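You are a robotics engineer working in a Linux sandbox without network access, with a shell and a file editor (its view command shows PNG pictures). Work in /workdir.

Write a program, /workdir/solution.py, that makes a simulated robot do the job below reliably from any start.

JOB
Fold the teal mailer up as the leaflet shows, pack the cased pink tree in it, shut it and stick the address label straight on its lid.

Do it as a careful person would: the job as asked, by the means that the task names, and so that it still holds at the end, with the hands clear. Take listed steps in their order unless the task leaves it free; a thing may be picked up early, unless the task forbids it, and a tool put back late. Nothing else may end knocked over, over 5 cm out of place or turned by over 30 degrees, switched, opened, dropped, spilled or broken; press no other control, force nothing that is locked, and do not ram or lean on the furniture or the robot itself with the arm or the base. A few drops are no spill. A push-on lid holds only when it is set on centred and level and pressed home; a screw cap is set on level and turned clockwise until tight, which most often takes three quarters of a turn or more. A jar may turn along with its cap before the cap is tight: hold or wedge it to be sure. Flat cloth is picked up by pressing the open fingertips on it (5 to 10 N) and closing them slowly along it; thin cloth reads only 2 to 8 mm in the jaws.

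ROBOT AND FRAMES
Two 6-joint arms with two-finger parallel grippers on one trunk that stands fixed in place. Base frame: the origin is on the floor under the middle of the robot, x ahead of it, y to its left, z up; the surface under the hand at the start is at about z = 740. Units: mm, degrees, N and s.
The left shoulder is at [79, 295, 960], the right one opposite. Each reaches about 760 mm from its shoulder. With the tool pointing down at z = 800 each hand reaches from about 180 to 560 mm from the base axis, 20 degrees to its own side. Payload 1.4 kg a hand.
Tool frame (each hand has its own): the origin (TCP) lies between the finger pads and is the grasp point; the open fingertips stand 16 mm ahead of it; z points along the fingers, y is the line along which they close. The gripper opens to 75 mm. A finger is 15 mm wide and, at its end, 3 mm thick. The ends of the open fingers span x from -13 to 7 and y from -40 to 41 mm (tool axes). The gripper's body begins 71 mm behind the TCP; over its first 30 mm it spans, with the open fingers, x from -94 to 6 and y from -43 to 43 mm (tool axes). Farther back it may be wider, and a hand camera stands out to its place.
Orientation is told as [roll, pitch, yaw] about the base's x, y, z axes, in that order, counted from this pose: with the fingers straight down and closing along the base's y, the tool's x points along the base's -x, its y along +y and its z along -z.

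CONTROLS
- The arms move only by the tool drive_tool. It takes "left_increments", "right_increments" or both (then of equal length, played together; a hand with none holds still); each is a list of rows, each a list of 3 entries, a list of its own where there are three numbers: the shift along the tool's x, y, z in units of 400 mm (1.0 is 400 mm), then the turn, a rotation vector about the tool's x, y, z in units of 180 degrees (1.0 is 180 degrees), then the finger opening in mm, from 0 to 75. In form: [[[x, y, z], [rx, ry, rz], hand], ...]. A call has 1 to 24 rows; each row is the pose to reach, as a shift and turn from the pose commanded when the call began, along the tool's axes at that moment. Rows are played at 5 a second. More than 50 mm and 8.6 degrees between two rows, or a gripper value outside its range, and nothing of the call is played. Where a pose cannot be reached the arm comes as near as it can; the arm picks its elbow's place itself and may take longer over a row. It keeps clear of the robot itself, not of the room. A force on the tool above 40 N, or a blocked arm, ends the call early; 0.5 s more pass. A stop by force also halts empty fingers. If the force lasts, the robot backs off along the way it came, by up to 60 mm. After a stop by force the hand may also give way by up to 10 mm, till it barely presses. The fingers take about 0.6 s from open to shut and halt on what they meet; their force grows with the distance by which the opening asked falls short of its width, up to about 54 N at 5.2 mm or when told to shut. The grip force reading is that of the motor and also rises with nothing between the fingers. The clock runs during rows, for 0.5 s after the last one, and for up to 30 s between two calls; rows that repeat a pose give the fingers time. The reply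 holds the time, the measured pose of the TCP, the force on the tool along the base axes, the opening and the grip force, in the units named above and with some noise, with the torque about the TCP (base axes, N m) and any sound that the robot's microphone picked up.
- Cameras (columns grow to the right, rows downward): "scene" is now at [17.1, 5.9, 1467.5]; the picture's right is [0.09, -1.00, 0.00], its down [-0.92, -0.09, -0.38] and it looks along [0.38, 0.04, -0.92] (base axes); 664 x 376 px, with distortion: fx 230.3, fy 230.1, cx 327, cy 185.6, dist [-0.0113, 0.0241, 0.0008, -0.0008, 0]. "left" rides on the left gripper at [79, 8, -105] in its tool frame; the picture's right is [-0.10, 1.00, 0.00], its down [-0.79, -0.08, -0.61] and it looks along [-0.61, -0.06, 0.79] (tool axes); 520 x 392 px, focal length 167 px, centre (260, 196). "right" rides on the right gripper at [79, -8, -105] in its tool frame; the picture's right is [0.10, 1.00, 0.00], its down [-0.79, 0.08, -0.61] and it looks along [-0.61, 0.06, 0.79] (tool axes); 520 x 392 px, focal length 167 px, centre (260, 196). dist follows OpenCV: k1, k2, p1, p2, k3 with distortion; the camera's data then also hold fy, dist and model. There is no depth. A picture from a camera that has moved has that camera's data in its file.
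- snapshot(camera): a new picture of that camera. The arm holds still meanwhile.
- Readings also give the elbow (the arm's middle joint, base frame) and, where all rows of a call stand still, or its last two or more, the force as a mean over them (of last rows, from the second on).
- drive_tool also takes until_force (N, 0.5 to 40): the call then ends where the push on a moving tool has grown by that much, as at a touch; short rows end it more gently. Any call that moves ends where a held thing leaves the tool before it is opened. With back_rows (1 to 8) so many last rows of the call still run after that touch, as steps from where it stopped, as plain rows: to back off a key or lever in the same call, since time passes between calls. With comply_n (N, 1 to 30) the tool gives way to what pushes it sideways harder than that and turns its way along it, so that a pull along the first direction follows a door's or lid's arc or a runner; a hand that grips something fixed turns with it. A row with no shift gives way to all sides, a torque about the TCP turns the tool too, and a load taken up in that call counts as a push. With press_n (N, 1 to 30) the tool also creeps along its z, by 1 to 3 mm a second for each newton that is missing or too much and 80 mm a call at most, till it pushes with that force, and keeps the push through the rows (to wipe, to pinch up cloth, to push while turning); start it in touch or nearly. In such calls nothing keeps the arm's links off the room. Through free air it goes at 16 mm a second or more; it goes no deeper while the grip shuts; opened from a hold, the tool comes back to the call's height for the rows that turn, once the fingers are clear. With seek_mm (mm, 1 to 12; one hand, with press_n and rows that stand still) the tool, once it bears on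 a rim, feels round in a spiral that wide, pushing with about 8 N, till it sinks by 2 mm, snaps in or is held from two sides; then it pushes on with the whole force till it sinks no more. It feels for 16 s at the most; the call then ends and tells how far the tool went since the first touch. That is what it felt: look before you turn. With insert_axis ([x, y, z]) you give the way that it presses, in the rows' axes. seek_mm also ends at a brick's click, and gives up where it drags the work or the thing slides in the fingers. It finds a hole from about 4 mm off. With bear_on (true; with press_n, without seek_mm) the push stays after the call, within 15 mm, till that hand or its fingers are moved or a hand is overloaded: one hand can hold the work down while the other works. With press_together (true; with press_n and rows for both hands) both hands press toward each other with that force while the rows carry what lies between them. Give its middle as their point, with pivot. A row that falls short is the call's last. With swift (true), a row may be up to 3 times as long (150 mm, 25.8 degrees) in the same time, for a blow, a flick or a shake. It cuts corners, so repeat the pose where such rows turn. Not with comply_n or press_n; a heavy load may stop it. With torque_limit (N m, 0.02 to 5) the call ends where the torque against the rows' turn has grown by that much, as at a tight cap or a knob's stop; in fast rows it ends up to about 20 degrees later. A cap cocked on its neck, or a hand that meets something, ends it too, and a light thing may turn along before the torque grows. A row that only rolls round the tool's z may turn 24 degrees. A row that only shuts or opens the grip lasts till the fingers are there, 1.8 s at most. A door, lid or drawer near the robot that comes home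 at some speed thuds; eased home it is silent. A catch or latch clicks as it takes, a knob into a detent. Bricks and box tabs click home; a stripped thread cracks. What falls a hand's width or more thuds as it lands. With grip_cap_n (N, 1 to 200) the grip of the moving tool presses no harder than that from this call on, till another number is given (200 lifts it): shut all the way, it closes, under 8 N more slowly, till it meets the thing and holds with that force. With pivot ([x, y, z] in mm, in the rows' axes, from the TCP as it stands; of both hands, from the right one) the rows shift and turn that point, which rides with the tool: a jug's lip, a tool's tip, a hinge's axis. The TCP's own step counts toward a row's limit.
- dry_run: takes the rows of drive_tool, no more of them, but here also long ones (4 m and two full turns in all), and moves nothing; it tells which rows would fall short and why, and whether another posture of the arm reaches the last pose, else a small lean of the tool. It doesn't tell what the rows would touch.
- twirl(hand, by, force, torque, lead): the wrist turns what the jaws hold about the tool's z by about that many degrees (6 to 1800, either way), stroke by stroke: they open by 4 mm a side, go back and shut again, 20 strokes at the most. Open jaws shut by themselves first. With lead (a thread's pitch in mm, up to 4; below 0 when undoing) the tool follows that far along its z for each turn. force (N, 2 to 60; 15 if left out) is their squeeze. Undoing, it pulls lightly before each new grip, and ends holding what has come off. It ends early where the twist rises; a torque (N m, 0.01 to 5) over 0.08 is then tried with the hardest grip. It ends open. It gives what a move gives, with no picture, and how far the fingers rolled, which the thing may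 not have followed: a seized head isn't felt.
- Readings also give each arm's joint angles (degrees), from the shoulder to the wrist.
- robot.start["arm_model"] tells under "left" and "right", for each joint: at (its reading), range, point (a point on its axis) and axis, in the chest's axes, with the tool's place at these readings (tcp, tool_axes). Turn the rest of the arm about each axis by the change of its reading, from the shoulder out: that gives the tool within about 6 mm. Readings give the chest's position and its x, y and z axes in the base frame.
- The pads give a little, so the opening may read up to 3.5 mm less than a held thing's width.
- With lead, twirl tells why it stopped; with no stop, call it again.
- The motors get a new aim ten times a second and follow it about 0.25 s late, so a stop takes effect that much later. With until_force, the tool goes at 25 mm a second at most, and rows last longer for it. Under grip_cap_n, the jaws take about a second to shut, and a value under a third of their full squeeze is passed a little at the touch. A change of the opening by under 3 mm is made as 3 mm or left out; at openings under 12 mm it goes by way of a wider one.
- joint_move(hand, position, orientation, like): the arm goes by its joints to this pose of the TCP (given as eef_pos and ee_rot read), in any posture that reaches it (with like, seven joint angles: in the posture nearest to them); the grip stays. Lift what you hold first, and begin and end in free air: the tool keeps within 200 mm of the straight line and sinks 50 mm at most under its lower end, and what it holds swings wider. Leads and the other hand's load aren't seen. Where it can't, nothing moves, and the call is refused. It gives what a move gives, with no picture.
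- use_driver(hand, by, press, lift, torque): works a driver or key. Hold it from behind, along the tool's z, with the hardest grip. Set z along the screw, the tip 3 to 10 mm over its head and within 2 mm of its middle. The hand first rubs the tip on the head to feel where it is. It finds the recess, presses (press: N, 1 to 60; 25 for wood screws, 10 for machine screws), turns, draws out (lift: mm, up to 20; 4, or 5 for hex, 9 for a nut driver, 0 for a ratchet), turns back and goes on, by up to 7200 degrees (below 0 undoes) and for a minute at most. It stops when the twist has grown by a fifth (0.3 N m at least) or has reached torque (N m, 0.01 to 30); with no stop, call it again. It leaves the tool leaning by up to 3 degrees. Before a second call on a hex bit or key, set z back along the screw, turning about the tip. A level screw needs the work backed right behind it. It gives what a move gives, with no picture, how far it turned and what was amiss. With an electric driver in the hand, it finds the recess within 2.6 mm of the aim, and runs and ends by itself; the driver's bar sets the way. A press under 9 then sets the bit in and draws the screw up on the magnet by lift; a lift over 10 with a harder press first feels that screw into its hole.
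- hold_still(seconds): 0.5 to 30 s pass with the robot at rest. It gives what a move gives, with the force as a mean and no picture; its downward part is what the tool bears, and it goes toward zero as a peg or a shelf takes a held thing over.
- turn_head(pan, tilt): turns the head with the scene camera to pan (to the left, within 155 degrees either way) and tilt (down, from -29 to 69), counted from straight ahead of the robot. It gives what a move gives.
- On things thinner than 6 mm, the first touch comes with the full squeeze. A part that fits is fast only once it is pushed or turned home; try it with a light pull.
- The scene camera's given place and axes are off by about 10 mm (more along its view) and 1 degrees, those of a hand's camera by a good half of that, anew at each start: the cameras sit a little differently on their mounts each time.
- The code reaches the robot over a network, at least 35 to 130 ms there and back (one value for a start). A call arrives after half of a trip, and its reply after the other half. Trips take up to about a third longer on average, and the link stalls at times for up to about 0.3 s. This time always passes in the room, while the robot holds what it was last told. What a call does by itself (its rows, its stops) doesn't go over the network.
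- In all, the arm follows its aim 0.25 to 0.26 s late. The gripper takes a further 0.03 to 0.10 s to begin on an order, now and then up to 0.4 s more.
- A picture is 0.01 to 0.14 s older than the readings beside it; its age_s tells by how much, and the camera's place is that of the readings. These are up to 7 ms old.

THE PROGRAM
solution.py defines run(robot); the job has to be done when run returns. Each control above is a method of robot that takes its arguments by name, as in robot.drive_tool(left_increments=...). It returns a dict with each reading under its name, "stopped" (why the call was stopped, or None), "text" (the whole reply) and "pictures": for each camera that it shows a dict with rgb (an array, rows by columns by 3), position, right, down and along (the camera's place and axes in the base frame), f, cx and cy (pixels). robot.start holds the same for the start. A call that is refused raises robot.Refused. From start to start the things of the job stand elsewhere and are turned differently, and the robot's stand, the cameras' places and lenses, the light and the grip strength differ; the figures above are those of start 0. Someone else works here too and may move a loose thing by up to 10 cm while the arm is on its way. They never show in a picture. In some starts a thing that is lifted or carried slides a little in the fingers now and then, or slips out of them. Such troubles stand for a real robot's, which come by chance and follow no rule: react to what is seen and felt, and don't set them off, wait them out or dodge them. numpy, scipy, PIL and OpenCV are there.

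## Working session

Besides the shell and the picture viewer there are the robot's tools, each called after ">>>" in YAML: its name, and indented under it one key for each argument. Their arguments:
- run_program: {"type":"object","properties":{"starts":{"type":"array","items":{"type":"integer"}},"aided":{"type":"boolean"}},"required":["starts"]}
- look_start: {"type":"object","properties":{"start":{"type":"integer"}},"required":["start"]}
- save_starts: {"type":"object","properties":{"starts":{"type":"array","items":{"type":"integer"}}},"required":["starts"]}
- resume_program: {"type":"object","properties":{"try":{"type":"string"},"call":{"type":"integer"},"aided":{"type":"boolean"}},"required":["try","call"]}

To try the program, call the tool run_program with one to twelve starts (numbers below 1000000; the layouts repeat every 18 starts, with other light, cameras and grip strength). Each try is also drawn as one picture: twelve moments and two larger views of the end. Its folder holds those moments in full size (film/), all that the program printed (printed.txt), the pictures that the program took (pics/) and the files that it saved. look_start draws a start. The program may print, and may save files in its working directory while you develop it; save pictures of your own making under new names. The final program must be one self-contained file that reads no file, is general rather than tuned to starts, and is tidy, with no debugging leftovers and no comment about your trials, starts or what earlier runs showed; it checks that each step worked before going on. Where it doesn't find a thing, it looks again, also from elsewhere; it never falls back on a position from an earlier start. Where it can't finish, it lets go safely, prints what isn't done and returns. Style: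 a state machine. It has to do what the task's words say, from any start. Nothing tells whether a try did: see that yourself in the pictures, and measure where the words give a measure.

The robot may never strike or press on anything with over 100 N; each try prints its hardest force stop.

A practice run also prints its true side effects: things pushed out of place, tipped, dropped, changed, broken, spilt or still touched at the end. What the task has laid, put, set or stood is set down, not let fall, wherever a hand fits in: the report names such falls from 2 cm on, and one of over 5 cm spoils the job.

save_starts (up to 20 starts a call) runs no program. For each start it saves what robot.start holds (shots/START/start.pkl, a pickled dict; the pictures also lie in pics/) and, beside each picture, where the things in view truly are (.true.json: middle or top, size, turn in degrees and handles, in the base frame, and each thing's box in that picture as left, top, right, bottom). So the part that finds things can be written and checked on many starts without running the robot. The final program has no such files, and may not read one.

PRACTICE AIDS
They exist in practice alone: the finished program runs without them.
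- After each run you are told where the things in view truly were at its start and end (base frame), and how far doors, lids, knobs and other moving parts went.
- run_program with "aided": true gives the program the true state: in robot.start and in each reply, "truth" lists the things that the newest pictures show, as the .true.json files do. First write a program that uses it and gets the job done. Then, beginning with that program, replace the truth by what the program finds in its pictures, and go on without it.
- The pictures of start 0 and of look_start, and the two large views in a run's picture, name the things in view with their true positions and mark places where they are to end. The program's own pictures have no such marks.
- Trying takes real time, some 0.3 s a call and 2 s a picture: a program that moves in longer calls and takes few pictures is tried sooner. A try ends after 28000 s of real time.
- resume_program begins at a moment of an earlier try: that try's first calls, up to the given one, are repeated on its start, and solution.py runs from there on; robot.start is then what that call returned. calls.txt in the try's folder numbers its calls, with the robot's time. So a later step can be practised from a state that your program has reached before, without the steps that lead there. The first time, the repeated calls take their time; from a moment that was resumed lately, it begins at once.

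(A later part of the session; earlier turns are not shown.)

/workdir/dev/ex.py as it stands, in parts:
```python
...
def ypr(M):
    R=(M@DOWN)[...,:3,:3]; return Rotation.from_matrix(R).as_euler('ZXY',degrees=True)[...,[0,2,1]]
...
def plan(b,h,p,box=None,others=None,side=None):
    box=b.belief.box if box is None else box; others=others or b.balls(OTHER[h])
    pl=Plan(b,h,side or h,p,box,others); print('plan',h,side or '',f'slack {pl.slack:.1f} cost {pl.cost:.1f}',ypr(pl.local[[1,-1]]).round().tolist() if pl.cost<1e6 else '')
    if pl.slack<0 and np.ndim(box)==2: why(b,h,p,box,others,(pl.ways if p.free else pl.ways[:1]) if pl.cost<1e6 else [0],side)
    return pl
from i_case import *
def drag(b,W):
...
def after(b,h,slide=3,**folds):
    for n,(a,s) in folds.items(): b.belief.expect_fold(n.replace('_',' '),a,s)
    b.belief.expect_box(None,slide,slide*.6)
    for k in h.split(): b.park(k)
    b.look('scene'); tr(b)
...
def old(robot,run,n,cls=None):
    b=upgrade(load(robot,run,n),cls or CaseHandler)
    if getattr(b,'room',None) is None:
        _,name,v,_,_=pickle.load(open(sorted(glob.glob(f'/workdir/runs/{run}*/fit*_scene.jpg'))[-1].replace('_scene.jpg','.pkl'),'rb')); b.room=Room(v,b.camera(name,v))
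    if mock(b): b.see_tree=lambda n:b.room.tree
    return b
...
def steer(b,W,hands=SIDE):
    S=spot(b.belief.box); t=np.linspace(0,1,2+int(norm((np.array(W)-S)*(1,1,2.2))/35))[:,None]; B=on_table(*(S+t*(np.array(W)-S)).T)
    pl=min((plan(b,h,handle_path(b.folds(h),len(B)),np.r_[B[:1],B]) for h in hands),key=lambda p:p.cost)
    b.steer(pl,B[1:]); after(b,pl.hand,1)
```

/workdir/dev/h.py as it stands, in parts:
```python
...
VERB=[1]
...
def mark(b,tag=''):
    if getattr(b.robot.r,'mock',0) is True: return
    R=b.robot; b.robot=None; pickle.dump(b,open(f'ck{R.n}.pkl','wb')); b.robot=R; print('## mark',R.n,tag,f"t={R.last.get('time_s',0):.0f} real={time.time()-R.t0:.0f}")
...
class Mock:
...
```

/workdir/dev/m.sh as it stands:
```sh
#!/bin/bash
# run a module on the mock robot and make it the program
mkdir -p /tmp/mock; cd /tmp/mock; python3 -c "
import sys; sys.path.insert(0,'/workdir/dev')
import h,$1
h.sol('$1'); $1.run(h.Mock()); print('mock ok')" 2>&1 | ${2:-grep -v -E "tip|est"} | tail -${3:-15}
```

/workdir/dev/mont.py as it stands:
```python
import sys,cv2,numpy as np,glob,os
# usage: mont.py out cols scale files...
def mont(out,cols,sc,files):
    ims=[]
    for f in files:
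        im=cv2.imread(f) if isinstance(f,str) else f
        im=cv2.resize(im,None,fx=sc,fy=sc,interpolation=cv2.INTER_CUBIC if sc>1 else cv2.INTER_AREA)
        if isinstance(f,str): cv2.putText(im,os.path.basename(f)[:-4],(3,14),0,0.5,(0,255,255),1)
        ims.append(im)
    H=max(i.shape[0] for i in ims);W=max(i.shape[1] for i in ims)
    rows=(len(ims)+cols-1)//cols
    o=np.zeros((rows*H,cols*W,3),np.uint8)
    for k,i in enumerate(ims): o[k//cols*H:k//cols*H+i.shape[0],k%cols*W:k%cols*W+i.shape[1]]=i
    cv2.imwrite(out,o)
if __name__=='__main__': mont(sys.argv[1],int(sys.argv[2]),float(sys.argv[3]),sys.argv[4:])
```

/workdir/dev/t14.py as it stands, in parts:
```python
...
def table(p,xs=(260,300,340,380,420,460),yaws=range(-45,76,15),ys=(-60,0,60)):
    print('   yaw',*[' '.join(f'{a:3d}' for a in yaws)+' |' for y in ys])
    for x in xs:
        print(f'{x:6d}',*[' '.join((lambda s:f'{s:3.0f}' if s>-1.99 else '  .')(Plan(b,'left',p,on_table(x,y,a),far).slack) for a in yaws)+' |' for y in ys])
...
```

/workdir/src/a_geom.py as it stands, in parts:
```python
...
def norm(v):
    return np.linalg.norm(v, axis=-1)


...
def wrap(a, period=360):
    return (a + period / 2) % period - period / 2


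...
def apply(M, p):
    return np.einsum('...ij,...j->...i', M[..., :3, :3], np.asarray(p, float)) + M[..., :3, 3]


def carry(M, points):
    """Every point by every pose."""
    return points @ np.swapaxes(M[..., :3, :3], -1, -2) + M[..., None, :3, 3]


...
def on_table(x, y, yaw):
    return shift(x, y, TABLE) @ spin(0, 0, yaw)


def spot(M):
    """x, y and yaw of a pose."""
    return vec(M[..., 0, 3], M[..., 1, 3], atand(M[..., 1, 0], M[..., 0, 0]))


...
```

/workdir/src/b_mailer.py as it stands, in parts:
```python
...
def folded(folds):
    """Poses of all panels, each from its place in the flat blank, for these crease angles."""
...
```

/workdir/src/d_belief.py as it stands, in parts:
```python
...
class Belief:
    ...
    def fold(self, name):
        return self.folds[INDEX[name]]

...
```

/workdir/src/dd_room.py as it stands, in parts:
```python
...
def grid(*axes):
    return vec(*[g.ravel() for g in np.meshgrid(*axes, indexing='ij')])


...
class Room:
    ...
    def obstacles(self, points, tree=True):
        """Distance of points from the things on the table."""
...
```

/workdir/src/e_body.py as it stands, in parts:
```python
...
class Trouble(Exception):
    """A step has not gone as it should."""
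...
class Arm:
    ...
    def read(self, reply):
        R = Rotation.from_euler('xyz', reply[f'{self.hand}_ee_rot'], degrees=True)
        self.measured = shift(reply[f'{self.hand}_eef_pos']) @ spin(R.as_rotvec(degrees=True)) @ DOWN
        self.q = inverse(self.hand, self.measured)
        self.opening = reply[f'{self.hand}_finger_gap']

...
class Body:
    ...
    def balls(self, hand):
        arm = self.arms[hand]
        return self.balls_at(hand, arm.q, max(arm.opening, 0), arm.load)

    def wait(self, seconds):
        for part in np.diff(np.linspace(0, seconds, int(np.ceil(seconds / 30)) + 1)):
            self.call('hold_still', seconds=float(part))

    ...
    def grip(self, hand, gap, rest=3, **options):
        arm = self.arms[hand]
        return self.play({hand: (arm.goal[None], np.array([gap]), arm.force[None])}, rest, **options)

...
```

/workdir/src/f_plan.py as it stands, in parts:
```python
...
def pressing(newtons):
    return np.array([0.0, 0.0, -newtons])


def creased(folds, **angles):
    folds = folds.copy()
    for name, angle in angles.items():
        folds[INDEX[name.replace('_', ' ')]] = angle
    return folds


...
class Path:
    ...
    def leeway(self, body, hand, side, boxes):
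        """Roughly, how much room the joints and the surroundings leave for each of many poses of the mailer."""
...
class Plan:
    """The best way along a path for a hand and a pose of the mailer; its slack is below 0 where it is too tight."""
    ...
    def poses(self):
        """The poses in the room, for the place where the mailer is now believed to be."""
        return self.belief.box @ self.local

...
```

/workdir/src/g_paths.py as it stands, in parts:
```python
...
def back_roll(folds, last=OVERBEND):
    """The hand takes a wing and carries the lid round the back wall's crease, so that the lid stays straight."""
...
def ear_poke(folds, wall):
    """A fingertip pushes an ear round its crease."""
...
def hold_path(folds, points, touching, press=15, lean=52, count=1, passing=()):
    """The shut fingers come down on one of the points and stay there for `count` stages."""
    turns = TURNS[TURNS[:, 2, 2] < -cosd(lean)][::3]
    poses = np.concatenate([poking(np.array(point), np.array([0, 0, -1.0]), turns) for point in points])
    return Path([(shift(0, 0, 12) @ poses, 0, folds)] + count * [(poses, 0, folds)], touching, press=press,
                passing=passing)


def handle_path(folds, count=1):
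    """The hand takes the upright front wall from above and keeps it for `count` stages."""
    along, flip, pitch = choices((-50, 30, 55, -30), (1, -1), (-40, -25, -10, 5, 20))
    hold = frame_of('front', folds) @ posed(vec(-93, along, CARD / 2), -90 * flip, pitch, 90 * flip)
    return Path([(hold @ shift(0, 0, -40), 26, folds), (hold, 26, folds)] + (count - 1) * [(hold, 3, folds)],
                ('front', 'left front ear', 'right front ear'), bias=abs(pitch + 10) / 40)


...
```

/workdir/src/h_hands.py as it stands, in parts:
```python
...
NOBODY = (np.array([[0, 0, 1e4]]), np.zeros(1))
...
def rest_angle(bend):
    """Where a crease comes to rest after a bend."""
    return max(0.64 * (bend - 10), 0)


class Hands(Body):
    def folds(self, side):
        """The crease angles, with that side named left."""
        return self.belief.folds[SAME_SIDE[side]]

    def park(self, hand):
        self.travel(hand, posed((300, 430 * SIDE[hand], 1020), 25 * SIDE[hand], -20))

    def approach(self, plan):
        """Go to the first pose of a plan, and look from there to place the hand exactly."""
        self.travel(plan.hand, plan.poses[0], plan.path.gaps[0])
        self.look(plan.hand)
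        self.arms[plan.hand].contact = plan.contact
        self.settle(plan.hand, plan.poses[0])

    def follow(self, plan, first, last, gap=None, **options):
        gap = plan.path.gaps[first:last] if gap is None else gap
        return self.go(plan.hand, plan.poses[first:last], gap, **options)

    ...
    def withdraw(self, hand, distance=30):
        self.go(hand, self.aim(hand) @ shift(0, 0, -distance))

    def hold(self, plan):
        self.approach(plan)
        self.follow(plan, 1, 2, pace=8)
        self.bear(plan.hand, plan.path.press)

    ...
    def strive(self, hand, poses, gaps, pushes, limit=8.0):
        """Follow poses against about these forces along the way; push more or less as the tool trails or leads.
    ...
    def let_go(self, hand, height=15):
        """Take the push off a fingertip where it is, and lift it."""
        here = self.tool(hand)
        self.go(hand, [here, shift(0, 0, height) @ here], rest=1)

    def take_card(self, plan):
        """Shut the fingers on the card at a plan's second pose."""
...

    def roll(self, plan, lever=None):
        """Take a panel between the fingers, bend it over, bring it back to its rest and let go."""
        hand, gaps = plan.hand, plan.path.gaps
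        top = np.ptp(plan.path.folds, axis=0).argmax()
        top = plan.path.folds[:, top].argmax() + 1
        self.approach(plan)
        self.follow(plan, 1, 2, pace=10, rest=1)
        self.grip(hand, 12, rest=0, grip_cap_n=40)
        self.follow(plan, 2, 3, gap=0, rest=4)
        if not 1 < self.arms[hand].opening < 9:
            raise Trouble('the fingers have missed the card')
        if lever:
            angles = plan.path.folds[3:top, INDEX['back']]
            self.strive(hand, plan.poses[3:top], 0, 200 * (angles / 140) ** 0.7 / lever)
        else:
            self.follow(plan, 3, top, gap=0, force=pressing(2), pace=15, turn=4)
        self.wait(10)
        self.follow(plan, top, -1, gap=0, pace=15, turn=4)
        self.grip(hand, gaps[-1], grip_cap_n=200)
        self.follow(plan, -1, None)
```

View /workdir/runs/050_start8/film.png

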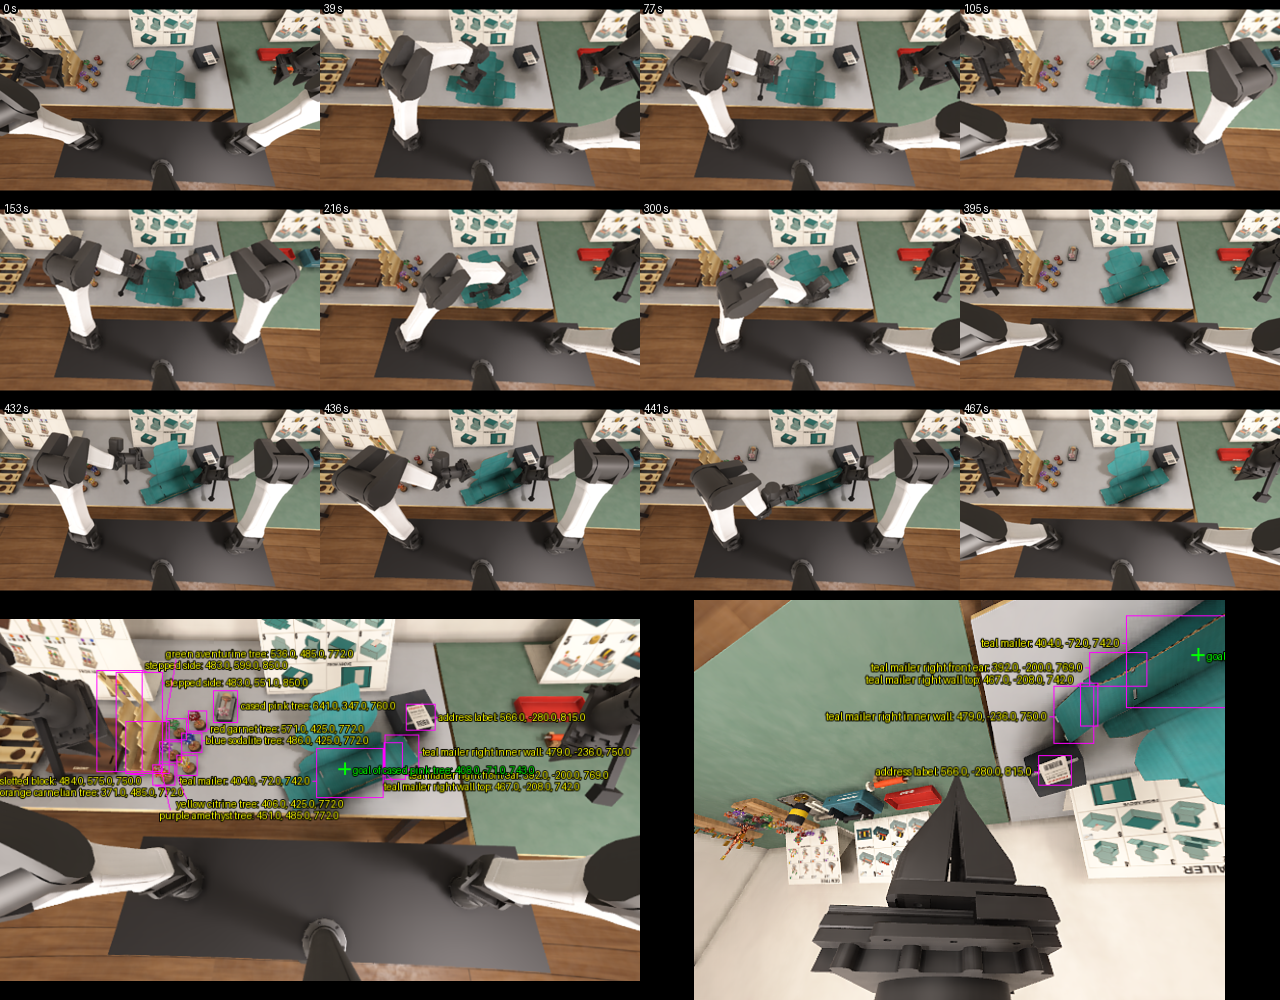

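```bash
cd /workdir/src; cat > j_mover.py <<'E'
from scipy.sparse import csgraph, csr_array
from i_case import *

# ---------------------------------------------------------------------------
# Bringing the mailer to where the hands can work on it
# ---------------------------------------------------------------------------

SPACING = np.array([20.0, 20.0, 10.0])
LATTICE = (np.arange(240, 521, SPACING[0]), np.arange(-160, 241, SPACING[1]), np.arange(-180, 180, SPACING[2]))
SPOTS = grid(*LATTICE)
BOXES = on_table(*SPOTS.T)
EFFORT = np.array([1, 1, 2.5])   # mm of a fingertip's way for a mm or a degree of the mailer's
DRAG_POINTS = np.array([(0, 115, CARD), (0, -115, CARD), (-25, 0, CARD), (175, 50, CARD), (175, -50, CARD)])


def difference(spots, start):
    d = spots - start
    return vec(d[..., 0], d[..., 1], wrap(d[..., 2]))


def lattice_links():
    """Pairs of neighbouring spots."""
    index = np.arange(len(SPOTS)).reshape([len(axis) for axis in LATTICE])
    pairs = np.vstack([np.c_[index.ravel(), np.roll(index, step, (0, 1, 2)).ravel()]
                       for step in grid(*3 * [(-1, 0, 1)]).astype(int) if step.any()])
    return pairs[(abs(difference(SPOTS[pairs[:, 0]], SPOTS[pairs[:, 1]])) <= SPACING).all(1)]


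LINKS = lattice_links()


class Mover(CaseHandler):
    def free_round(self, boxes, folds):
        """How far the mailer at these poses is from other things, or from tipping off the table."""
        points = apply(folded(folds)[RIM_PANEL[::5]], RIM[::5])
        support = carry(boxes, grid((-25, 25), (-60, 60), [0]))[..., 0].min(-1) - self.room.edge
        things = [self.room.obstacles(carry(part, points)).min(-1) for part in np.array_split(boxes, 1 + len(boxes) // 2000)]
        return np.minimum(np.concatenate(things), support)

    def routes(self):
        """Room round the mailer at each spot, the cost of getting there, and the spot before."""
        free = self.free_round(BOXES, self.belief.folds)
        toll = 1 + 4 * np.exp(-np.maximum(free, -12) / 8) + 1e3 * (free < -8)
        near = norm(difference(SPOTS, spot(self.belief.box)) * EFFORT)
        first = np.flatnonzero(near < near.min() + 20)
        lengths = np.r_[norm(difference(*SPOTS[LINKS.T]) * EFFORT), near[first] + 1]
        sources, targets = np.r_[LINKS[:, 0], 0 * first + len(SPOTS)], np.r_[LINKS[:, 1], first]
        graph = csr_array((lengths * toll[targets], (sources, targets)), 2 * (len(SPOTS) + 1,))
        cost, before = csgraph.dijkstra(graph, indices=len(SPOTS), return_predecessors=True)
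        return free, cost[:-1], before

    def route(self, goal, before):
        """Poses from the present one to a spot, smoothed and evenly spaced."""
        chain = [goal]
        while before[chain[0]] < len(SPOTS):
            chain.insert(0, before[chain[0]])
        spots = np.vstack([spot(self.belief.box), SPOTS[chain]])
        spots[:, 2] = np.unwrap(spots[:, 2], period=360)
        spots[1:-1] = (spots[:-2] + 2 * spots[1:-1] + spots[2:]) / 4
        way = np.r_[0, np.cumsum(norm(np.diff(spots, axis=0) * EFFORT))]
        marks = np.linspace(0, way[-1], int(way[-1] / 35) + 2)
        return on_table(*[np.interp(marks, way, column) for column in spots.T])

    def drag_plans(self, boxes):
        """Plans for a fingertip of each hand on the flat card, well apart, or None."""
        folds, stages = self.belief.folds, np.concatenate([boxes[:1], boxes])
        tips = carry(boxes, DRAG_POINTS)
        flat = (abs(DRAG_POINTS[:, 0]) < 59) | (self.belief.fold('back') < 4)
        usable = np.flatnonzero(flat & (tips[..., 0].min(0) > self.room.edge + 15))
        awkward = abs(tips[..., 0] - 400).max(0)
        pairs = [(a, b) for a in usable for b in usable if (tips[:, a, 1] - tips[:, b, 1]).min() > 50]
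        pairs.sort(key=lambda p: awkward[list(p)].sum() - 1.5 * norm(DRAG_POINTS[p[0]] - DRAG_POINTS[p[1]]))
        for pair in pairs[:4]:
            plans, others = [], NOBODY
            for hand, point in zip(SIDE, DRAG_POINTS[list(pair)]):
                path = hold_path(folds, [point], ('bottom', 'lid', 'left outer', 'right outer'), 7, 42, len(boxes))
                plans.append(Plan(self, hand, 'left', path, stages, others))
                if plans[-1].slack < 0:
                    break
                others = plans[-1].balls()
            else:
                return plans

    def steer_plan(self, boxes):
        plans = [Plan(self, hand, hand, handle_path(self.folds(hand), len(boxes)), np.concatenate([boxes[:1], boxes]),
                      self.balls(OTHER[hand])) for hand in SIDE]
        return min((plan for plan in plans if plan.slack >= 0), key=lambda plan: plan.cost, default=None)

    def advance(self, boxes):
        """Move the mailer along as much of a route as the hands can follow in one go; tells if that was all of it."""
        upright = self.belief.fold('front') > 60
        for count in range(min(len(boxes), 12 if upright else 5), 1, -1):
            plans = (self.steer_plan if upright else self.drag_plans)(boxes[:count])
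            if plans:
                (self.steer if upright else self.drag)(plans, boxes[1:count])
                return count == len(boxes)
        raise Trouble('no hand can move the mailer')
E
cd ../dev; sed -i 's/from i_case import \*/from j_mover import */; s/cls or CaseHandler/cls or Mover/' ex.py
cat >> ex.py <<'E'
def where(b,steps,top=6,folds=None):
    "steps: list of (name, [(hand,side,path)...]); progressive filter"
    t=time.time(); free,cost,before=b.routes(); k=np.flatnonzero((free>8)&(cost<5e3)&(abs(SPOTS[:,2])<=50)); L=np.full(len(k),99.)
    for name,opts in steps:
        l=np.max([p.leeway(b,h,s,BOXES[k]) for h,s,p in opts],0); print(name,(l>0).sum(),'of',len(k),f'{time.time()-t:.0f}s',SPOTS[k[l>0]].min(0,initial=999),SPOTS[k[l>0]].max(0,initial=-999))
        if not (l>0).any(): break
        k,L=k[l>0],np.minimum(L,l)[l>0]
    o=np.argsort(cost[k]/40-np.minimum(L,10))[:top]; print(np.c_[SPOTS[k[o]],L[o],cost[k[o]]].round().tolist())
    return k[o],before
def opts(b,f,sides=SIDE,folds=None,hands=SIDE):
    F=b.belief.folds if folds is None else folds; out=[]
    for s in sides:
        p=f(F[SAME_SIDE[s]]); out+=[(h,s,p) for h in hands]
    return out
E
cat > t25.py <<'E'
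from ex import *
b=old(Mock(),'050',277); F=b.belief.folds
for last in (138,146): where(b,[('back2',opts(b,lambda f:back_roll(f,last)))])
F3=creased(F,back=82)
for w in ('back','front'):
  for s in SIDE:
    where(b,[(w+s,opts(b,lambda f:ear_poke(f,w),[s],F3))])
where(b,[(w+s,opts(b,lambda f:ear_poke(f,w),[s],F3)) for w in ('back','front') for s in SIDE])
E
time python3 t25.py
```

```text
back2 1323 of 1711 18s [ 320. -160.  -50.] [520. 240.  50.]
[[380.0, -80.0, 20.0, 11.0, 30.0], [380.0, -60.0, 20.0, 11.0, 43.0], [400.0, -100.0, 20.0, 17.0, 45.0], [380.0, -100.0, 20.0, 11.0, 52.0], [380.0, -80.0, 10.0, 15.0, 55.0], [400.0, -80.0, 10.0, 15.0, 60.0]]
back2 824 of 1711 16s [ 320. -160.  -50.] [520. 240.  50.]
[[440.0, -20.0, 30.0, 10.0, 147.0], [440.0, 0.0, 30.0, 10.0, 150.0], [440.0, -20.0, 20.0, 9.0, 136.0], [440.0, 20.0, 30.0, 10.0, 162.0], [460.0, -20.0, 20.0, 12.0, 165.0], [440.0, 0.0, 20.0, 9.0, 141.0]]
backleft 773 of 1711 12s [ 320. -160.  -20.] [520. 240.  50.]
[[380.0, -80.0, 20.0, 37.0, 30.0], [380.0, -60.0, 20.0, 38.0, 43.0], [400.0, -100.0, 20.0, 35.0, 45.0], [360.0, -80.0, 20.0, 34.0, 50.0], [380.0, -100.0, 20.0, 38.0, 52.0], [380.0, -80.0, 10.0, 29.0, 55.0]]
backright 813 of 1711 13s [ 320. -160.  -50.] [520. 240.  10.]
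[[320.0, -60.0, 0.0, 12.0, 123.0], [340.0, -100.0, -10.0, 14.0, 126.0], [320.0, -40.0, 0.0, 11.0, 129.0], [340.0, -120.0, -10.0, 17.0, 133.0], [360.0, -140.0, -10.0, 11.0, 134.0], [360.0, -80.0, -20.0, 18.0, 138.0]]
frontleft 1463 of 1711 29s [ 320. -160.  -50.] [520. 240.  50.]
[[400.0, -100.0, 20.0, 12.0, 45.0], [400.0, -80.0, 10.0, 16.0, 60.0], [400.0, -60.0, 10.0, 16.0, 68.0], [400.0, -100.0, 10.0, 16.0, 75.0], [420.0, -80.0, 10.0, 20.0, 80.0], [400.0, -120.0, 20.0, 11.0, 81.0]]
frontright 1410 of 1711 33s [ 320. -160.  -50.] [520. 240.  50.]
[[380.0, -80.0, 20.0, 28.0, 30.0], [380.0, -60.0, 20.0, 24.0, 43.0], [400.0, -100.0, 20.0, 27.0, 45.0], [360.0, -80.0, 20.0, 29.0, 50.0], [380.0, -100.0, 20.0, 30.0, 52.0], [380.0, -80.0, 10.0, 23.0, 55.0]]
backleft 773 of 1711 12s [ 320. -160.  -20.] [520. 240.  50.]
backright 163 of 773 15s [ 320. -160.  -20.] [420. 180.  10.]
frontleft 110 of 163 17s [ 320. -160.  -20.] [420. 180.  10.]
frontright 70 of 110 18s [ 340. -160.  -10.] [420. 180.  10.]
[[380.0, 60.0, 0.0, 10.0, 187.0], [380.0, 80.0, 0.0, 9.0, 207.0], [360.0, 0.0, 0.0, 7.0, 133.0], [380.0, 40.0, 0.0, 7.0, 167.0], [380.0, 100.0, 0.0, 9.0, 227.0], [400.0, 120.0, 0.0, 9.0, 253.0]]
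real	2m39.986s
user	2m24.194s
sys	0m15.638s
```

```bash
cd /workdir/src; python3 - <<'E'
s=open('h_hands.py').read()
a=s.index("    def roll(self, plan, lever=None):")
s=s[:a]+'''    def roll(self, plan, crease, stiffness=0):
        """Take a panel between the fingers, bend it over, bring it back to its rest and let go.
        The stiffness is the force that a full bend takes at the plan's point of contact."""
        hand, angles = plan.hand, plan.path.folds[:, INDEX[crease]]
        top = angles.argmax() + 1
        self.take_card(plan)
        if stiffness:
            self.strive(hand, plan.poses[2:top], 0, stiffness * bending(angles[2:top]))
        else:
            self.follow(plan, 2, top, gap=0, force=pressing(2), pace=15, turn=4)
        self.wait(10)
        self.follow(plan, top, -1, gap=0, pace=15, turn=4)
        self.grip(hand, plan.path.gaps[-1], grip_cap_n=200)
        self.follow(plan, -1, None)

    def poke(self, plan, crease, stiffness):
        """Push a panel round with a fingertip, and ease it back."""
        angles = plan.path.folds[:, INDEX[crease]]
        self.approach(plan)
        self.strive(plan.hand, plan.poses[1:], 0, stiffness * bending(angles[1:]), limit=3 * stiffness)
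        self.wait(5)
        self.go(plan.hand, plan.poses[angles > rest_angle(angles[-1]) - 15][::-1], pace=10)
        self.withdraw(plan.hand, 35)
'''
s=s.replace('''class Hands(Body):''','''def bending(angles):
    """The share of a full bend's moment that a crease takes on its way from the first of these angles."""
    return (np.maximum(angles - angles[0], 0) / (140 - angles[0])) ** 0.7


class Hands(Body):''')
open('h_hands.py','w').write(s)
E
cd ../dev; cat >> ex.py <<'E'
def best(b,O):
    P=[Plan(b,h,s,p,b.belief.box,NOBODY) for h,s,p in O]; pl=min(P,key=lambda p:p.cost+1e3*(p.slack<0)); print('best',pl.hand,pl.side,[round(p.slack) for p in P],f'{pl.cost:.1f}',ypr(pl.local[[1,-1]]).round().tolist()); return pl
def holder2(b,pl,pts=((-20,115,CARD),(20,115,CARD),(0,135,CARD),(0,60,CARD)),touch=('left outer','left top','bottom')):
    o=OTHER[pl.hand]; p=pl.path; F=[f[SAME_SIDE[pl.side]][SAME_SIDE[o]] for f in p.folds[1::2]]
    balls=tuple(np.concatenate(x) for x in zip(*pl.balls()[::2]))
    return plan(b,o,hold_path(b.folds(o),pts,touch,passing=F),others=balls)
E
cat > x8.py <<'E'
from ex import *
def run(robot):
    b=old(robot,'050',277); VERB[0]=0; B=b.belief
    steer(b,(380,-60,20))
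    pl=best(b,opts(b,lambda f:back_roll(f,140)))
    ho=holder2(b,pl); b.hold(ho); b.roll(pl,'back',3.4); b.let_go(ho.hand)
    after(b,'left right',3,back=(80,8),lid=(3,5),left_wing=(5,8)); mark(b,'back')
    steer(b,(380,60,0)); mark(b,'steered'); VERB[0]=2
    for w in ('back','front'):
        pl=best(b,opts(b,lambda f:ear_poke(f,w),['left'])); ho=holder2(b,pl)
        b.hold(ho); b.poke(pl,f'left {w} ear',1.8); b.let_go(ho.hand)
        after(b,'left right',2,**{f'left_{w}_ear':(80,10)}); mark(b,w)
E
time ./m.sh x8 cat 40
```

```text
plan left  slack 26.6 cost 0.1 [[-90.0, -10.0, 13.0], [-90.0, -10.0, 13.0]]
plan right  slack 33.2 cost 0.0 [[90.0, -10.0, -13.0], [90.0, -10.0, -13.0]]
295  | front ?/77 back ?/69 Linner ?/22 Rinner ?/15 |  est [380. -60.  20.]
best left left [13, -99, -99, -99] 0.1 [[-90.0, -40.0, -23.0], [-90.0, -40.0, -5.0]]
plan right  slack 3.8 cost 1.0 [[-15.0, -30.0, 40.0], [-15.0, -30.0, 40.0]]
  MOCK limit left 21.7 plate 2.8 [ 67.8  19.2 153.3 -39.9 118.7 -38.7]
  MOCK limit left 21.7 plate 2.2 [ 67.9  19.3 153.3 -39.8 118.5 -38.6]
335  | front ?/77 back ?/80 lid ?/3 Linner ?/22 Lwing ?/5 Rinner ?/15 |  est [380. -60.  20.]
plan left  slack 32.9 cost 0.1 [[-90.0, -10.0, 13.0], [-90.0, -10.0, 13.0]]
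plan right  slack 33.2 cost 0.0 [[90.0, -10.0, -13.0], [90.0, -10.0, -13.0]]
353  | front ?/77 back ?/80 lid ?/3 Linner ?/22 Lwing ?/5 Rinner ?/15 |  est [380.  60.   0.]
best left left [1, -99] 1.7 [[-0.0, 10.0, -50.0], [15.0, -20.0, -60.0]]
plan right  slack 4.0 cost 0.5 [[75.0, -40.0, -10.0], [75.0, -40.0, -10.0]]
383  | front ?/77 back ?/80 lid ?/3 Lbear ?/80 Linner ?/22 Lwing ?/5 Rinner ?/15 |  est [380.  60.   0.]
best left left [0, -3] 2.3 [[105.0, 30.0, -20.0], [75.0, 30.0, -20.0]]
plan right  slack 4.0 cost 0.5 [[75.0, -40.0, -10.0], [75.0, -40.0, -10.0]]
411  | front ?/77 back ?/80 lid ?/3 Lfear ?/80 Lbear ?/80 Linner ?/22 Lwing ?/5 Rinner ?/15 |  est [380.  60.   0.]
mock ok
real	0m22.175s
user	0m22.285s
sys	0m0.394s
```

>>> resume_program:
  try: "050_start8"
  call: 277
  aided: true

```text
start 8: the program ran to its end; ended at 698 s after 149 calls; force stops 0; side effects: none; picture: runs/051_start8/film.png
truly, at the start (base frame, mm): teal mailer middle [401.0, 14.0, 741.0], turned -96.0 degrees; cased pink tree middle [578.0, 191.0, 760.0], turned 142.0 degrees; teal mailer inside top [405.0, 14.0, 743.0], turned -96.0 degrees; address label middle [566.0, -280.0, 815.0], turned -73.0 degrees; orange carnelian tree middle [371.0, 485.0, 772.0], turned -90.0 degrees; yellow citrine tree middle [406.0, 425.0, 772.0], turned -90.0 degrees; purple amethyst tree middle [451.0, 485.0, 772.0], turned -90.0 degrees; blue sodalite tree middle [486.0, 425.0, 772.0], turned -90.0 degrees; stepped side middle [483.0, 551.0, 850.0], turned -90.0 degrees; stepped side middle [483.0, 599.0, 850.0], turned -90.0 degrees; slotted block middle [484.0, 575.0, 750.0], turned -90.0 degrees; green aventurine tree middle [536.0, 485.0, 772.0], turned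 -90.0 degrees; new roller middle [531.0, -750.0, 766.0], turned -90.0 degrees; roller cradle middle [531.0, -745.0, 752.0], turned -90.0 degrees; red garnet tree middle [571.0, 425.0, 772.0], turned -90.0 degrees; teal mailer left inner wall middle [421.0, 195.0, 741.0], turned to 0.0 degrees (shut 90.0, open 0.0)
truly, at the end (base frame, mm): teal mailer middle [380.0, 67.0, 742.0], turned -89.0 degrees; cased pink tree middle [641.0, 347.0, 760.0], turned 179.0 degrees; teal mailer inside top [384.0, 67.0, 743.0], turned -89.0 degrees; address label middle [566.0, -280.0, 815.0], turned -73.0 degrees; orange carnelian tree middle [371.0, 485.0, 772.0], turned -90.0 degrees; yellow citrine tree middle [406.0, 425.0, 772.0], turned -90.0 degrees; purple amethyst tree middle [451.0, 485.0, 772.0], turned -90.0 degrees; blue sodalite tree middle [486.0, 425.0, 772.0], turned -90.0 degrees; stepped side middle [483.0, 551.0, 850.0], turned -90.0 degrees; teal mailer left inner wall middle [378.0, 246.0, 753.0], turned to 21.4 degrees (shut 90.0, open 0.0); stepped side middle [483.0, 599.0, 850.0], turned -90.0 degrees; green aventurine tree middle [536.0, 485.0, 772.0], turned -90.0 degrees; slotted block middle [484.0, 575.0, 750.0], turned -90.0 degrees; teal mailer left lid wing middle [473.0, 166.0, 853.0], turned to 0.5 degrees (shut 90.0, open 0.0); teal mailer left wall top middle [378.0, 217.0, 742.0], turned to 1.1 degrees (shut 90.0, open 0.0); red garnet tree middle [571.0, 425.0, 772.0], turned -90.0 degrees
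truly, parts that move: teal mailer left inner wall turns from 90 (shut) to 0 (open) degrees: 0 at the start, 0 to 21.5 on the way, 21.4 at the end; teal mailer right front ear turns from 90 (shut) to 0 (open) degrees: -1.4 at the start, -1.4 to -1.3 on the way, -1.3 at the end; teal mailer right inner wall turns from 90 (shut) to 0 (open) degrees: 18.2 at the start, 18.2 to 18.2 on the way, 18.2 at the end; teal mailer right wall top turns from 90 (shut) to 0 (open) degrees: -0 at the start, -0 to 0.4 on the way, 0.4 at the end; teal mailer left lid wing turns from 90 (shut) to 0 (open) degrees: 0.1 at the start, -1.1 to 11.3 on the way, 0.5 at the end; teal mailer left back ear turns from 90 (shut) to 0 (open) degrees: 7.5 at the start, -1.4 to 132.1 on the way, 76.9 at the end; teal mailer tuck flap turns from 90 (shut) to 0 (open) degrees: 0 at the start, 0 to 0 on the way, 0 at the end; teal mailer lid turns from 90 (shut) to 0 (open) degrees: -0.7 at the start, -0.7 to 9.1 on the way, 0.4 at the end
9.0, 65.0, 741.0] 0 tilt 0 est [378.7  57.8   0.1]
   fit 389 scene 0.60 219
389  | front ?/77 back ?/78 Lbear ?/80 Linner 21/21 Rinner ?/19 | box [379.0, 66.0, 742.0] 0 tilt 0 est [378.9  58.7   0.1]
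389  | front ?/77 back ?/78 Lbear ?/80 Linner 21/21 Rinner ?/19 | box [379.0, 66.0, 742.0] 0 tilt 0 est [378.9  58.7   0.1]
## mark 389 back t=644 real=253
best left left [0, -3] 2.3 [[105.0, 30.0, -20.0], [75.0, 30.0, -20.0]]
plan right  slack 4.2 cost 0.4 [[75.0, -40.0, -10.0], [75.0, -40.0, -10.0]]
   fit 391 right 0.53 134
391  | front 76/77 back 72/78 Lbear 77/80 Ltop ?/3 Linner ?/18 Rinner 18/17 | box [379.0, 66.0, 742.0] 0 tilt 0 est [374.   62.    0.7]
   fit 400 left 0.46 84
400  | front 76/77 back ?/78 Lbear 77/80 Ltop 1/3 Linner 21/18 Rinner 18/17 | box [380.0, 67.0, 741.0] 1 tilt 0 est [374.   62.    0.7]
405 lag 0.8 push 0.0 | front 76/77 back ?/78 Lbear 77/80 Ltop 1/3 Linner 21/18 Rinner 18/17 | box [380.0, 67.0, 741.0] 1 tilt 0 est [374.   62.    0.7]
407 lag -0.9 push 0.5 | front 76/77 back ?/78 Lfear 10/-1 Lbear 77/80 Ltop 1/3 Linner 21/18 Rinner 18/17 | box [380.0, 67.0, 742.0] 1 tilt 0 est [374.   62.    0.7]
409 lag 4.1 push 0.7 | front 80/77 back ?/78 Lfear 21/-1 Lbear 77/80 Ltop 1/3 Linner 21/18 Rinner 18/17 | box [380.0, 67.0, 742.0] 1 tilt 0 est [374.   62.    0.7]
411 lag -0.1 push 1.4 | front 80/77 back ?/78 Lfear 47/-1 Lbear 77/80 Ltop 1/3 Linner 21/18 Rinner 18/17 | box [380.0, 67.0, 743.0] 1 tilt 1 est [374.   62.    0.7]
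413 lag -1.8 push 1.6 | front 80/77 back ?/78 Lfear 71/-1 Lbear 77/80 Ltop 1/3 Linner 21/18 Rinner 18/17 | box [380.0, 67.0, 743.0] 1 tilt 1 est [374.   62.    0.7]
415 lag -1.2 push 1.4 | front 79/77 back 72/78 Lfear 96/-1 Lbear 77/80 Ltop 1/3 Linner 21/18 Rinner 18/17 | box [380.0, 67.0, 741.0] 1 tilt 0 est [374.   62.    0.7]
417 lag -0.8 push 1.3 | front 74/77 back 72/78 Lfear 118/-1 Lbear 77/80 Ltop 1/3 Linner 21/18 Rinner 18/17 | box [380.0, 67.0, 741.0] 1 tilt 0 est [374.   62.    0.7]
419 lag -0.8 push 1.3 | front 72/77 back 72/78 Lfear 141/-1 Lbear 77/80 Ltop 1/3 Linner 21/18 Rinner 18/17 | box [380.0, 67.0, 741.0] 1 tilt 0 est [374.   62.    0.7]
   fit 426 scene 0.62 240
426  | front ?/77 back ?/76 lid ?/4 Lfear ?/78 Lbear ?/74 Ltop 1/3 Linner 21/17 Rinner ?/18 | box [380.0, 67.0, 742.0] 1 tilt 0 est [379.2  60.1   0.3]
426  | front ?/77 back ?/76 lid ?/4 Lfear ?/78 Lbear ?/74 Ltop 1/3 Linner 21/17 Rinner ?/18 | box [380.0, 67.0, 742.0] 1 tilt 0 est [379.2  60.1   0.3]
## mark 426 front t=698 real=331
```

```bash
cd /workdir/runs/051_start8; head -42 printed.txt | cut -c1-190; python3 ../../dev/mont.py /workdir/w/a.png 2 0.75 fit391_right.jpg fit400_left.jpg fit426_scene.jpg $(ls fit36*left.jpg | head -1)
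```

```text
plan left  slack 26.6 cost 0.1 [[-90.0, -10.0, 13.0], [-90.0, -10.0, 13.0]]
plan right  slack 33.2 cost 0.0 [[90.0, -10.0, -13.0], [90.0, -10.0, -13.0]]
295  | front ?/77 back ?/68 Linner ?/22 Rinner 18/15 | box [380.0, -54.0, 741.0] 20 tilt 0 est [378.9 -59.9  20. ]
best left left [13, -99, -99, -99] 0.1 [[-90.0, -40.0, -23.0], [-90.0, -40.0, -5.0]]
plan right  slack 3.8 cost 1.0 [[-15.0, -30.0, 40.0], [-15.0, -30.0, 40.0]]
332  | front ?/77 back ?/80 Linner ?/23 Rinner 18/18 | box [379.0, -54.0, 742.0] 20 tilt 0 est [378.  -60.5  20.3]
## mark 332 back t=560 real=135
plan left  slack 32.9 cost 0.1 [[-90.0, -10.0, 13.0], [-90.0, -10.0, 13.0]]
plan right  slack 33.1 cost 0.0 [[90.0, -10.0, -13.0], [90.0, -10.0, -13.0]]
353  | front ?/77 back ?/79 Linner 21/23 Rinner ?/18 | box [379.0, 65.0, 741.0] 0 tilt 0 est [379.1  58.    0. ]
## mark 353 steered t=590 real=177
best left left [0, -99] 1.9 [[-0.0, 10.0, -50.0], [0.0, -30.0, -50.0]]
plan right  slack 4.2 cost 0.4 [[75.0, -40.0, -10.0], [75.0, -40.0, -10.0]]
   fit 356 right 0.40 104
356  | front 76/77 back 74/79 Linner ?/23 Rinner 18/18 | box [379.0, 65.0, 741.0] 0 tilt 0 est [379.1  58.    0. ]
   fit 364 left 0.54 170
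364  | front ?/76 back 74/79 Lbear 4/0 Linner 21/23 Rinner 18/18 | box [379.0, 65.0, 741.0] 0 tilt 0 est [378.7  57.8   0.1]
368 lag 0.3 push 0.0 | front ?/76 back 74/79 Lbear 4/0 Linner 21/23 Rinner 18/18 | box [379.0, 65.0, 741.0] 0 tilt 0 est [378.7  57.8   0.1]
370 lag 1.9 push 0.5 | front ?/76 back 75/79 Lbear 20/0 Linner 21/23 Rinner 18/18 | box [379.0, 65.0, 742.0] 0 tilt 0 est [378.7  57.8   0.1]
372 lag 1.6 push 1.0 | front ?/76 back 77/79 Lbear 38/0 Linner 21/23 Rinner 18/18 | box [379.0, 65.0, 742.0] 0 tilt 0 est [378.7  57.8   0.1]
374 lag -1.5 push 1.5 | front ?/76 back 77/79 Lbear 61/0 Linner 21/23 Rinner 18/18 | box [379.0, 65.0, 742.0] 0 tilt 0 est [378.7  57.8   0.1]
376 lag -3.1 push 1.5 | front ?/76 back 77/79 Lbear 81/0 Linner 21/23 Rinner 18/18 | box [379.0, 65.0, 742.0] 0 tilt 0 est [378.7  57.8   0.1]
378 lag -1.4 push 1.2 | front ?/76 back 77/79 Lbear 98/0 Linner 21/23 Rinner 18/18 | box [379.0, 65.0, 741.0] 0 tilt 0 est [378.7  57.8   0.1]
380 lag -3.0 push 1.1 | front 76/76 back 76/79 Lbear 115/0 Linner 21/23 Rinner 18/18 | box [379.0, 65.0, 741.0] 0 tilt 0 est [378.7  57.8   0.1]
382 lag 0.9 push 0.6 | front 76/76 back 72/79 Lbear 132/0 Linner ?/23 Rinner 18/18 | box [379.0, 65.0, 741.0] 0 tilt 0 est [378.7  57.8   0.1]
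   fit 389 scene 0.60 219
389  | front ?/77 back ?/78 Lbear ?/80 Linner 21/21 Rinner ?/19 | box [379.0, 66.0, 742.0] 0 tilt 0 est [378.9  58.7   0.1]
389  | front ?/77 back ?/78 Lbear ?/80 Linner 21/21 Rinner ?/19 | box [379.0, 66.0, 742.0] 0 tilt 0 est [378.9  58.7   0.1]
## mark 389 back t=644 real=253
best left left [0, -3] 2.3 [[105.0, 30.0, -20.0], [75.0, 30.0, -20.0]]
plan right  slack 4.2 cost 0.4 [[75.0, -40.0, -10.0], [75.0, -40.0, -10.0]]
   fit 391 right 0.53 134
391  | front 76/77 back 72/78 Lbear 77/80 Ltop ?/3 Linner ?/18 Rinner 18/17 | box [379.0, 66.0, 742.0] 0 tilt 0 est [374.   62.    0.7]
   fit 400 left 0.46 84
400  | front 76/77 back ?/78 Lbear 77/80 Ltop 1/3 Linner 21/18 Rinner 18/17 | box [380.0, 67.0, 741.0] 1 tilt 0 est [374.   62.    0.7]
405 lag 0.8 push 0.0 | front 76/77 back ?/78 Lbear 77/80 Ltop 1/3 Linner 21/18 Rinner 18/17 | box [380.0, 67.0, 741.0] 1 tilt 0 est [374.   62.    0.7]
407 lag -0.9 push 0.5 | front 76/77 back ?/78 Lfear 10/-1 Lbear 77/80 Ltop 1/3 Linner 21/18 Rinner 18/17 | box [380.0, 67.0, 742.0] 1 tilt 0 est [374.   62.    0.7]
409 lag 4.1 push 0.7 | front 80/77 back ?/78 Lfear 21/-1 Lbear 77/80 Ltop 1/3 Linner 21/18 Rinner 18/17 | box [380.0, 67.0, 742.0] 1 tilt 0 est [374.   62.    0.7]
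411 lag -0.1 push 1.4 | front 80/77 back ?/78 Lfear 47/-1 Lbear 77/80 Ltop 1/3 Linner 21/18 Rinner 18/17 | box [380.0, 67.0, 743.0] 1 tilt 1 est [374.   62.    0.7]
413 lag -1.8 push 1.6 | front 80/77 back ?/78 Lfear 71/-1 Lbear 77/80 Ltop 1/3 Linner 21/18 Rinner 18/17 | box [380.0, 67.0, 743.0] 1 tilt 1 est [374.   62.    0.7]
415 lag -1.2 push 1.4 | front 79/77 back 72/78 Lfear 96/-1 Lbear 77/80 Ltop 1/3 Linner 21/18 Rinner 18/17 | box [380.0, 67.0, 741.0] 1 tilt 0 est [374.   62.    0.7]
417 lag -0.8 push 1.3 | front 74/77 back 72/78 Lfear 118/-1 Lbear 77/80 Ltop 1/3 Linner 21/18 Rinner 18/17 | box [380.0, 67.0, 741.0] 1 tilt 0 est [374.   62.    0.7]
```

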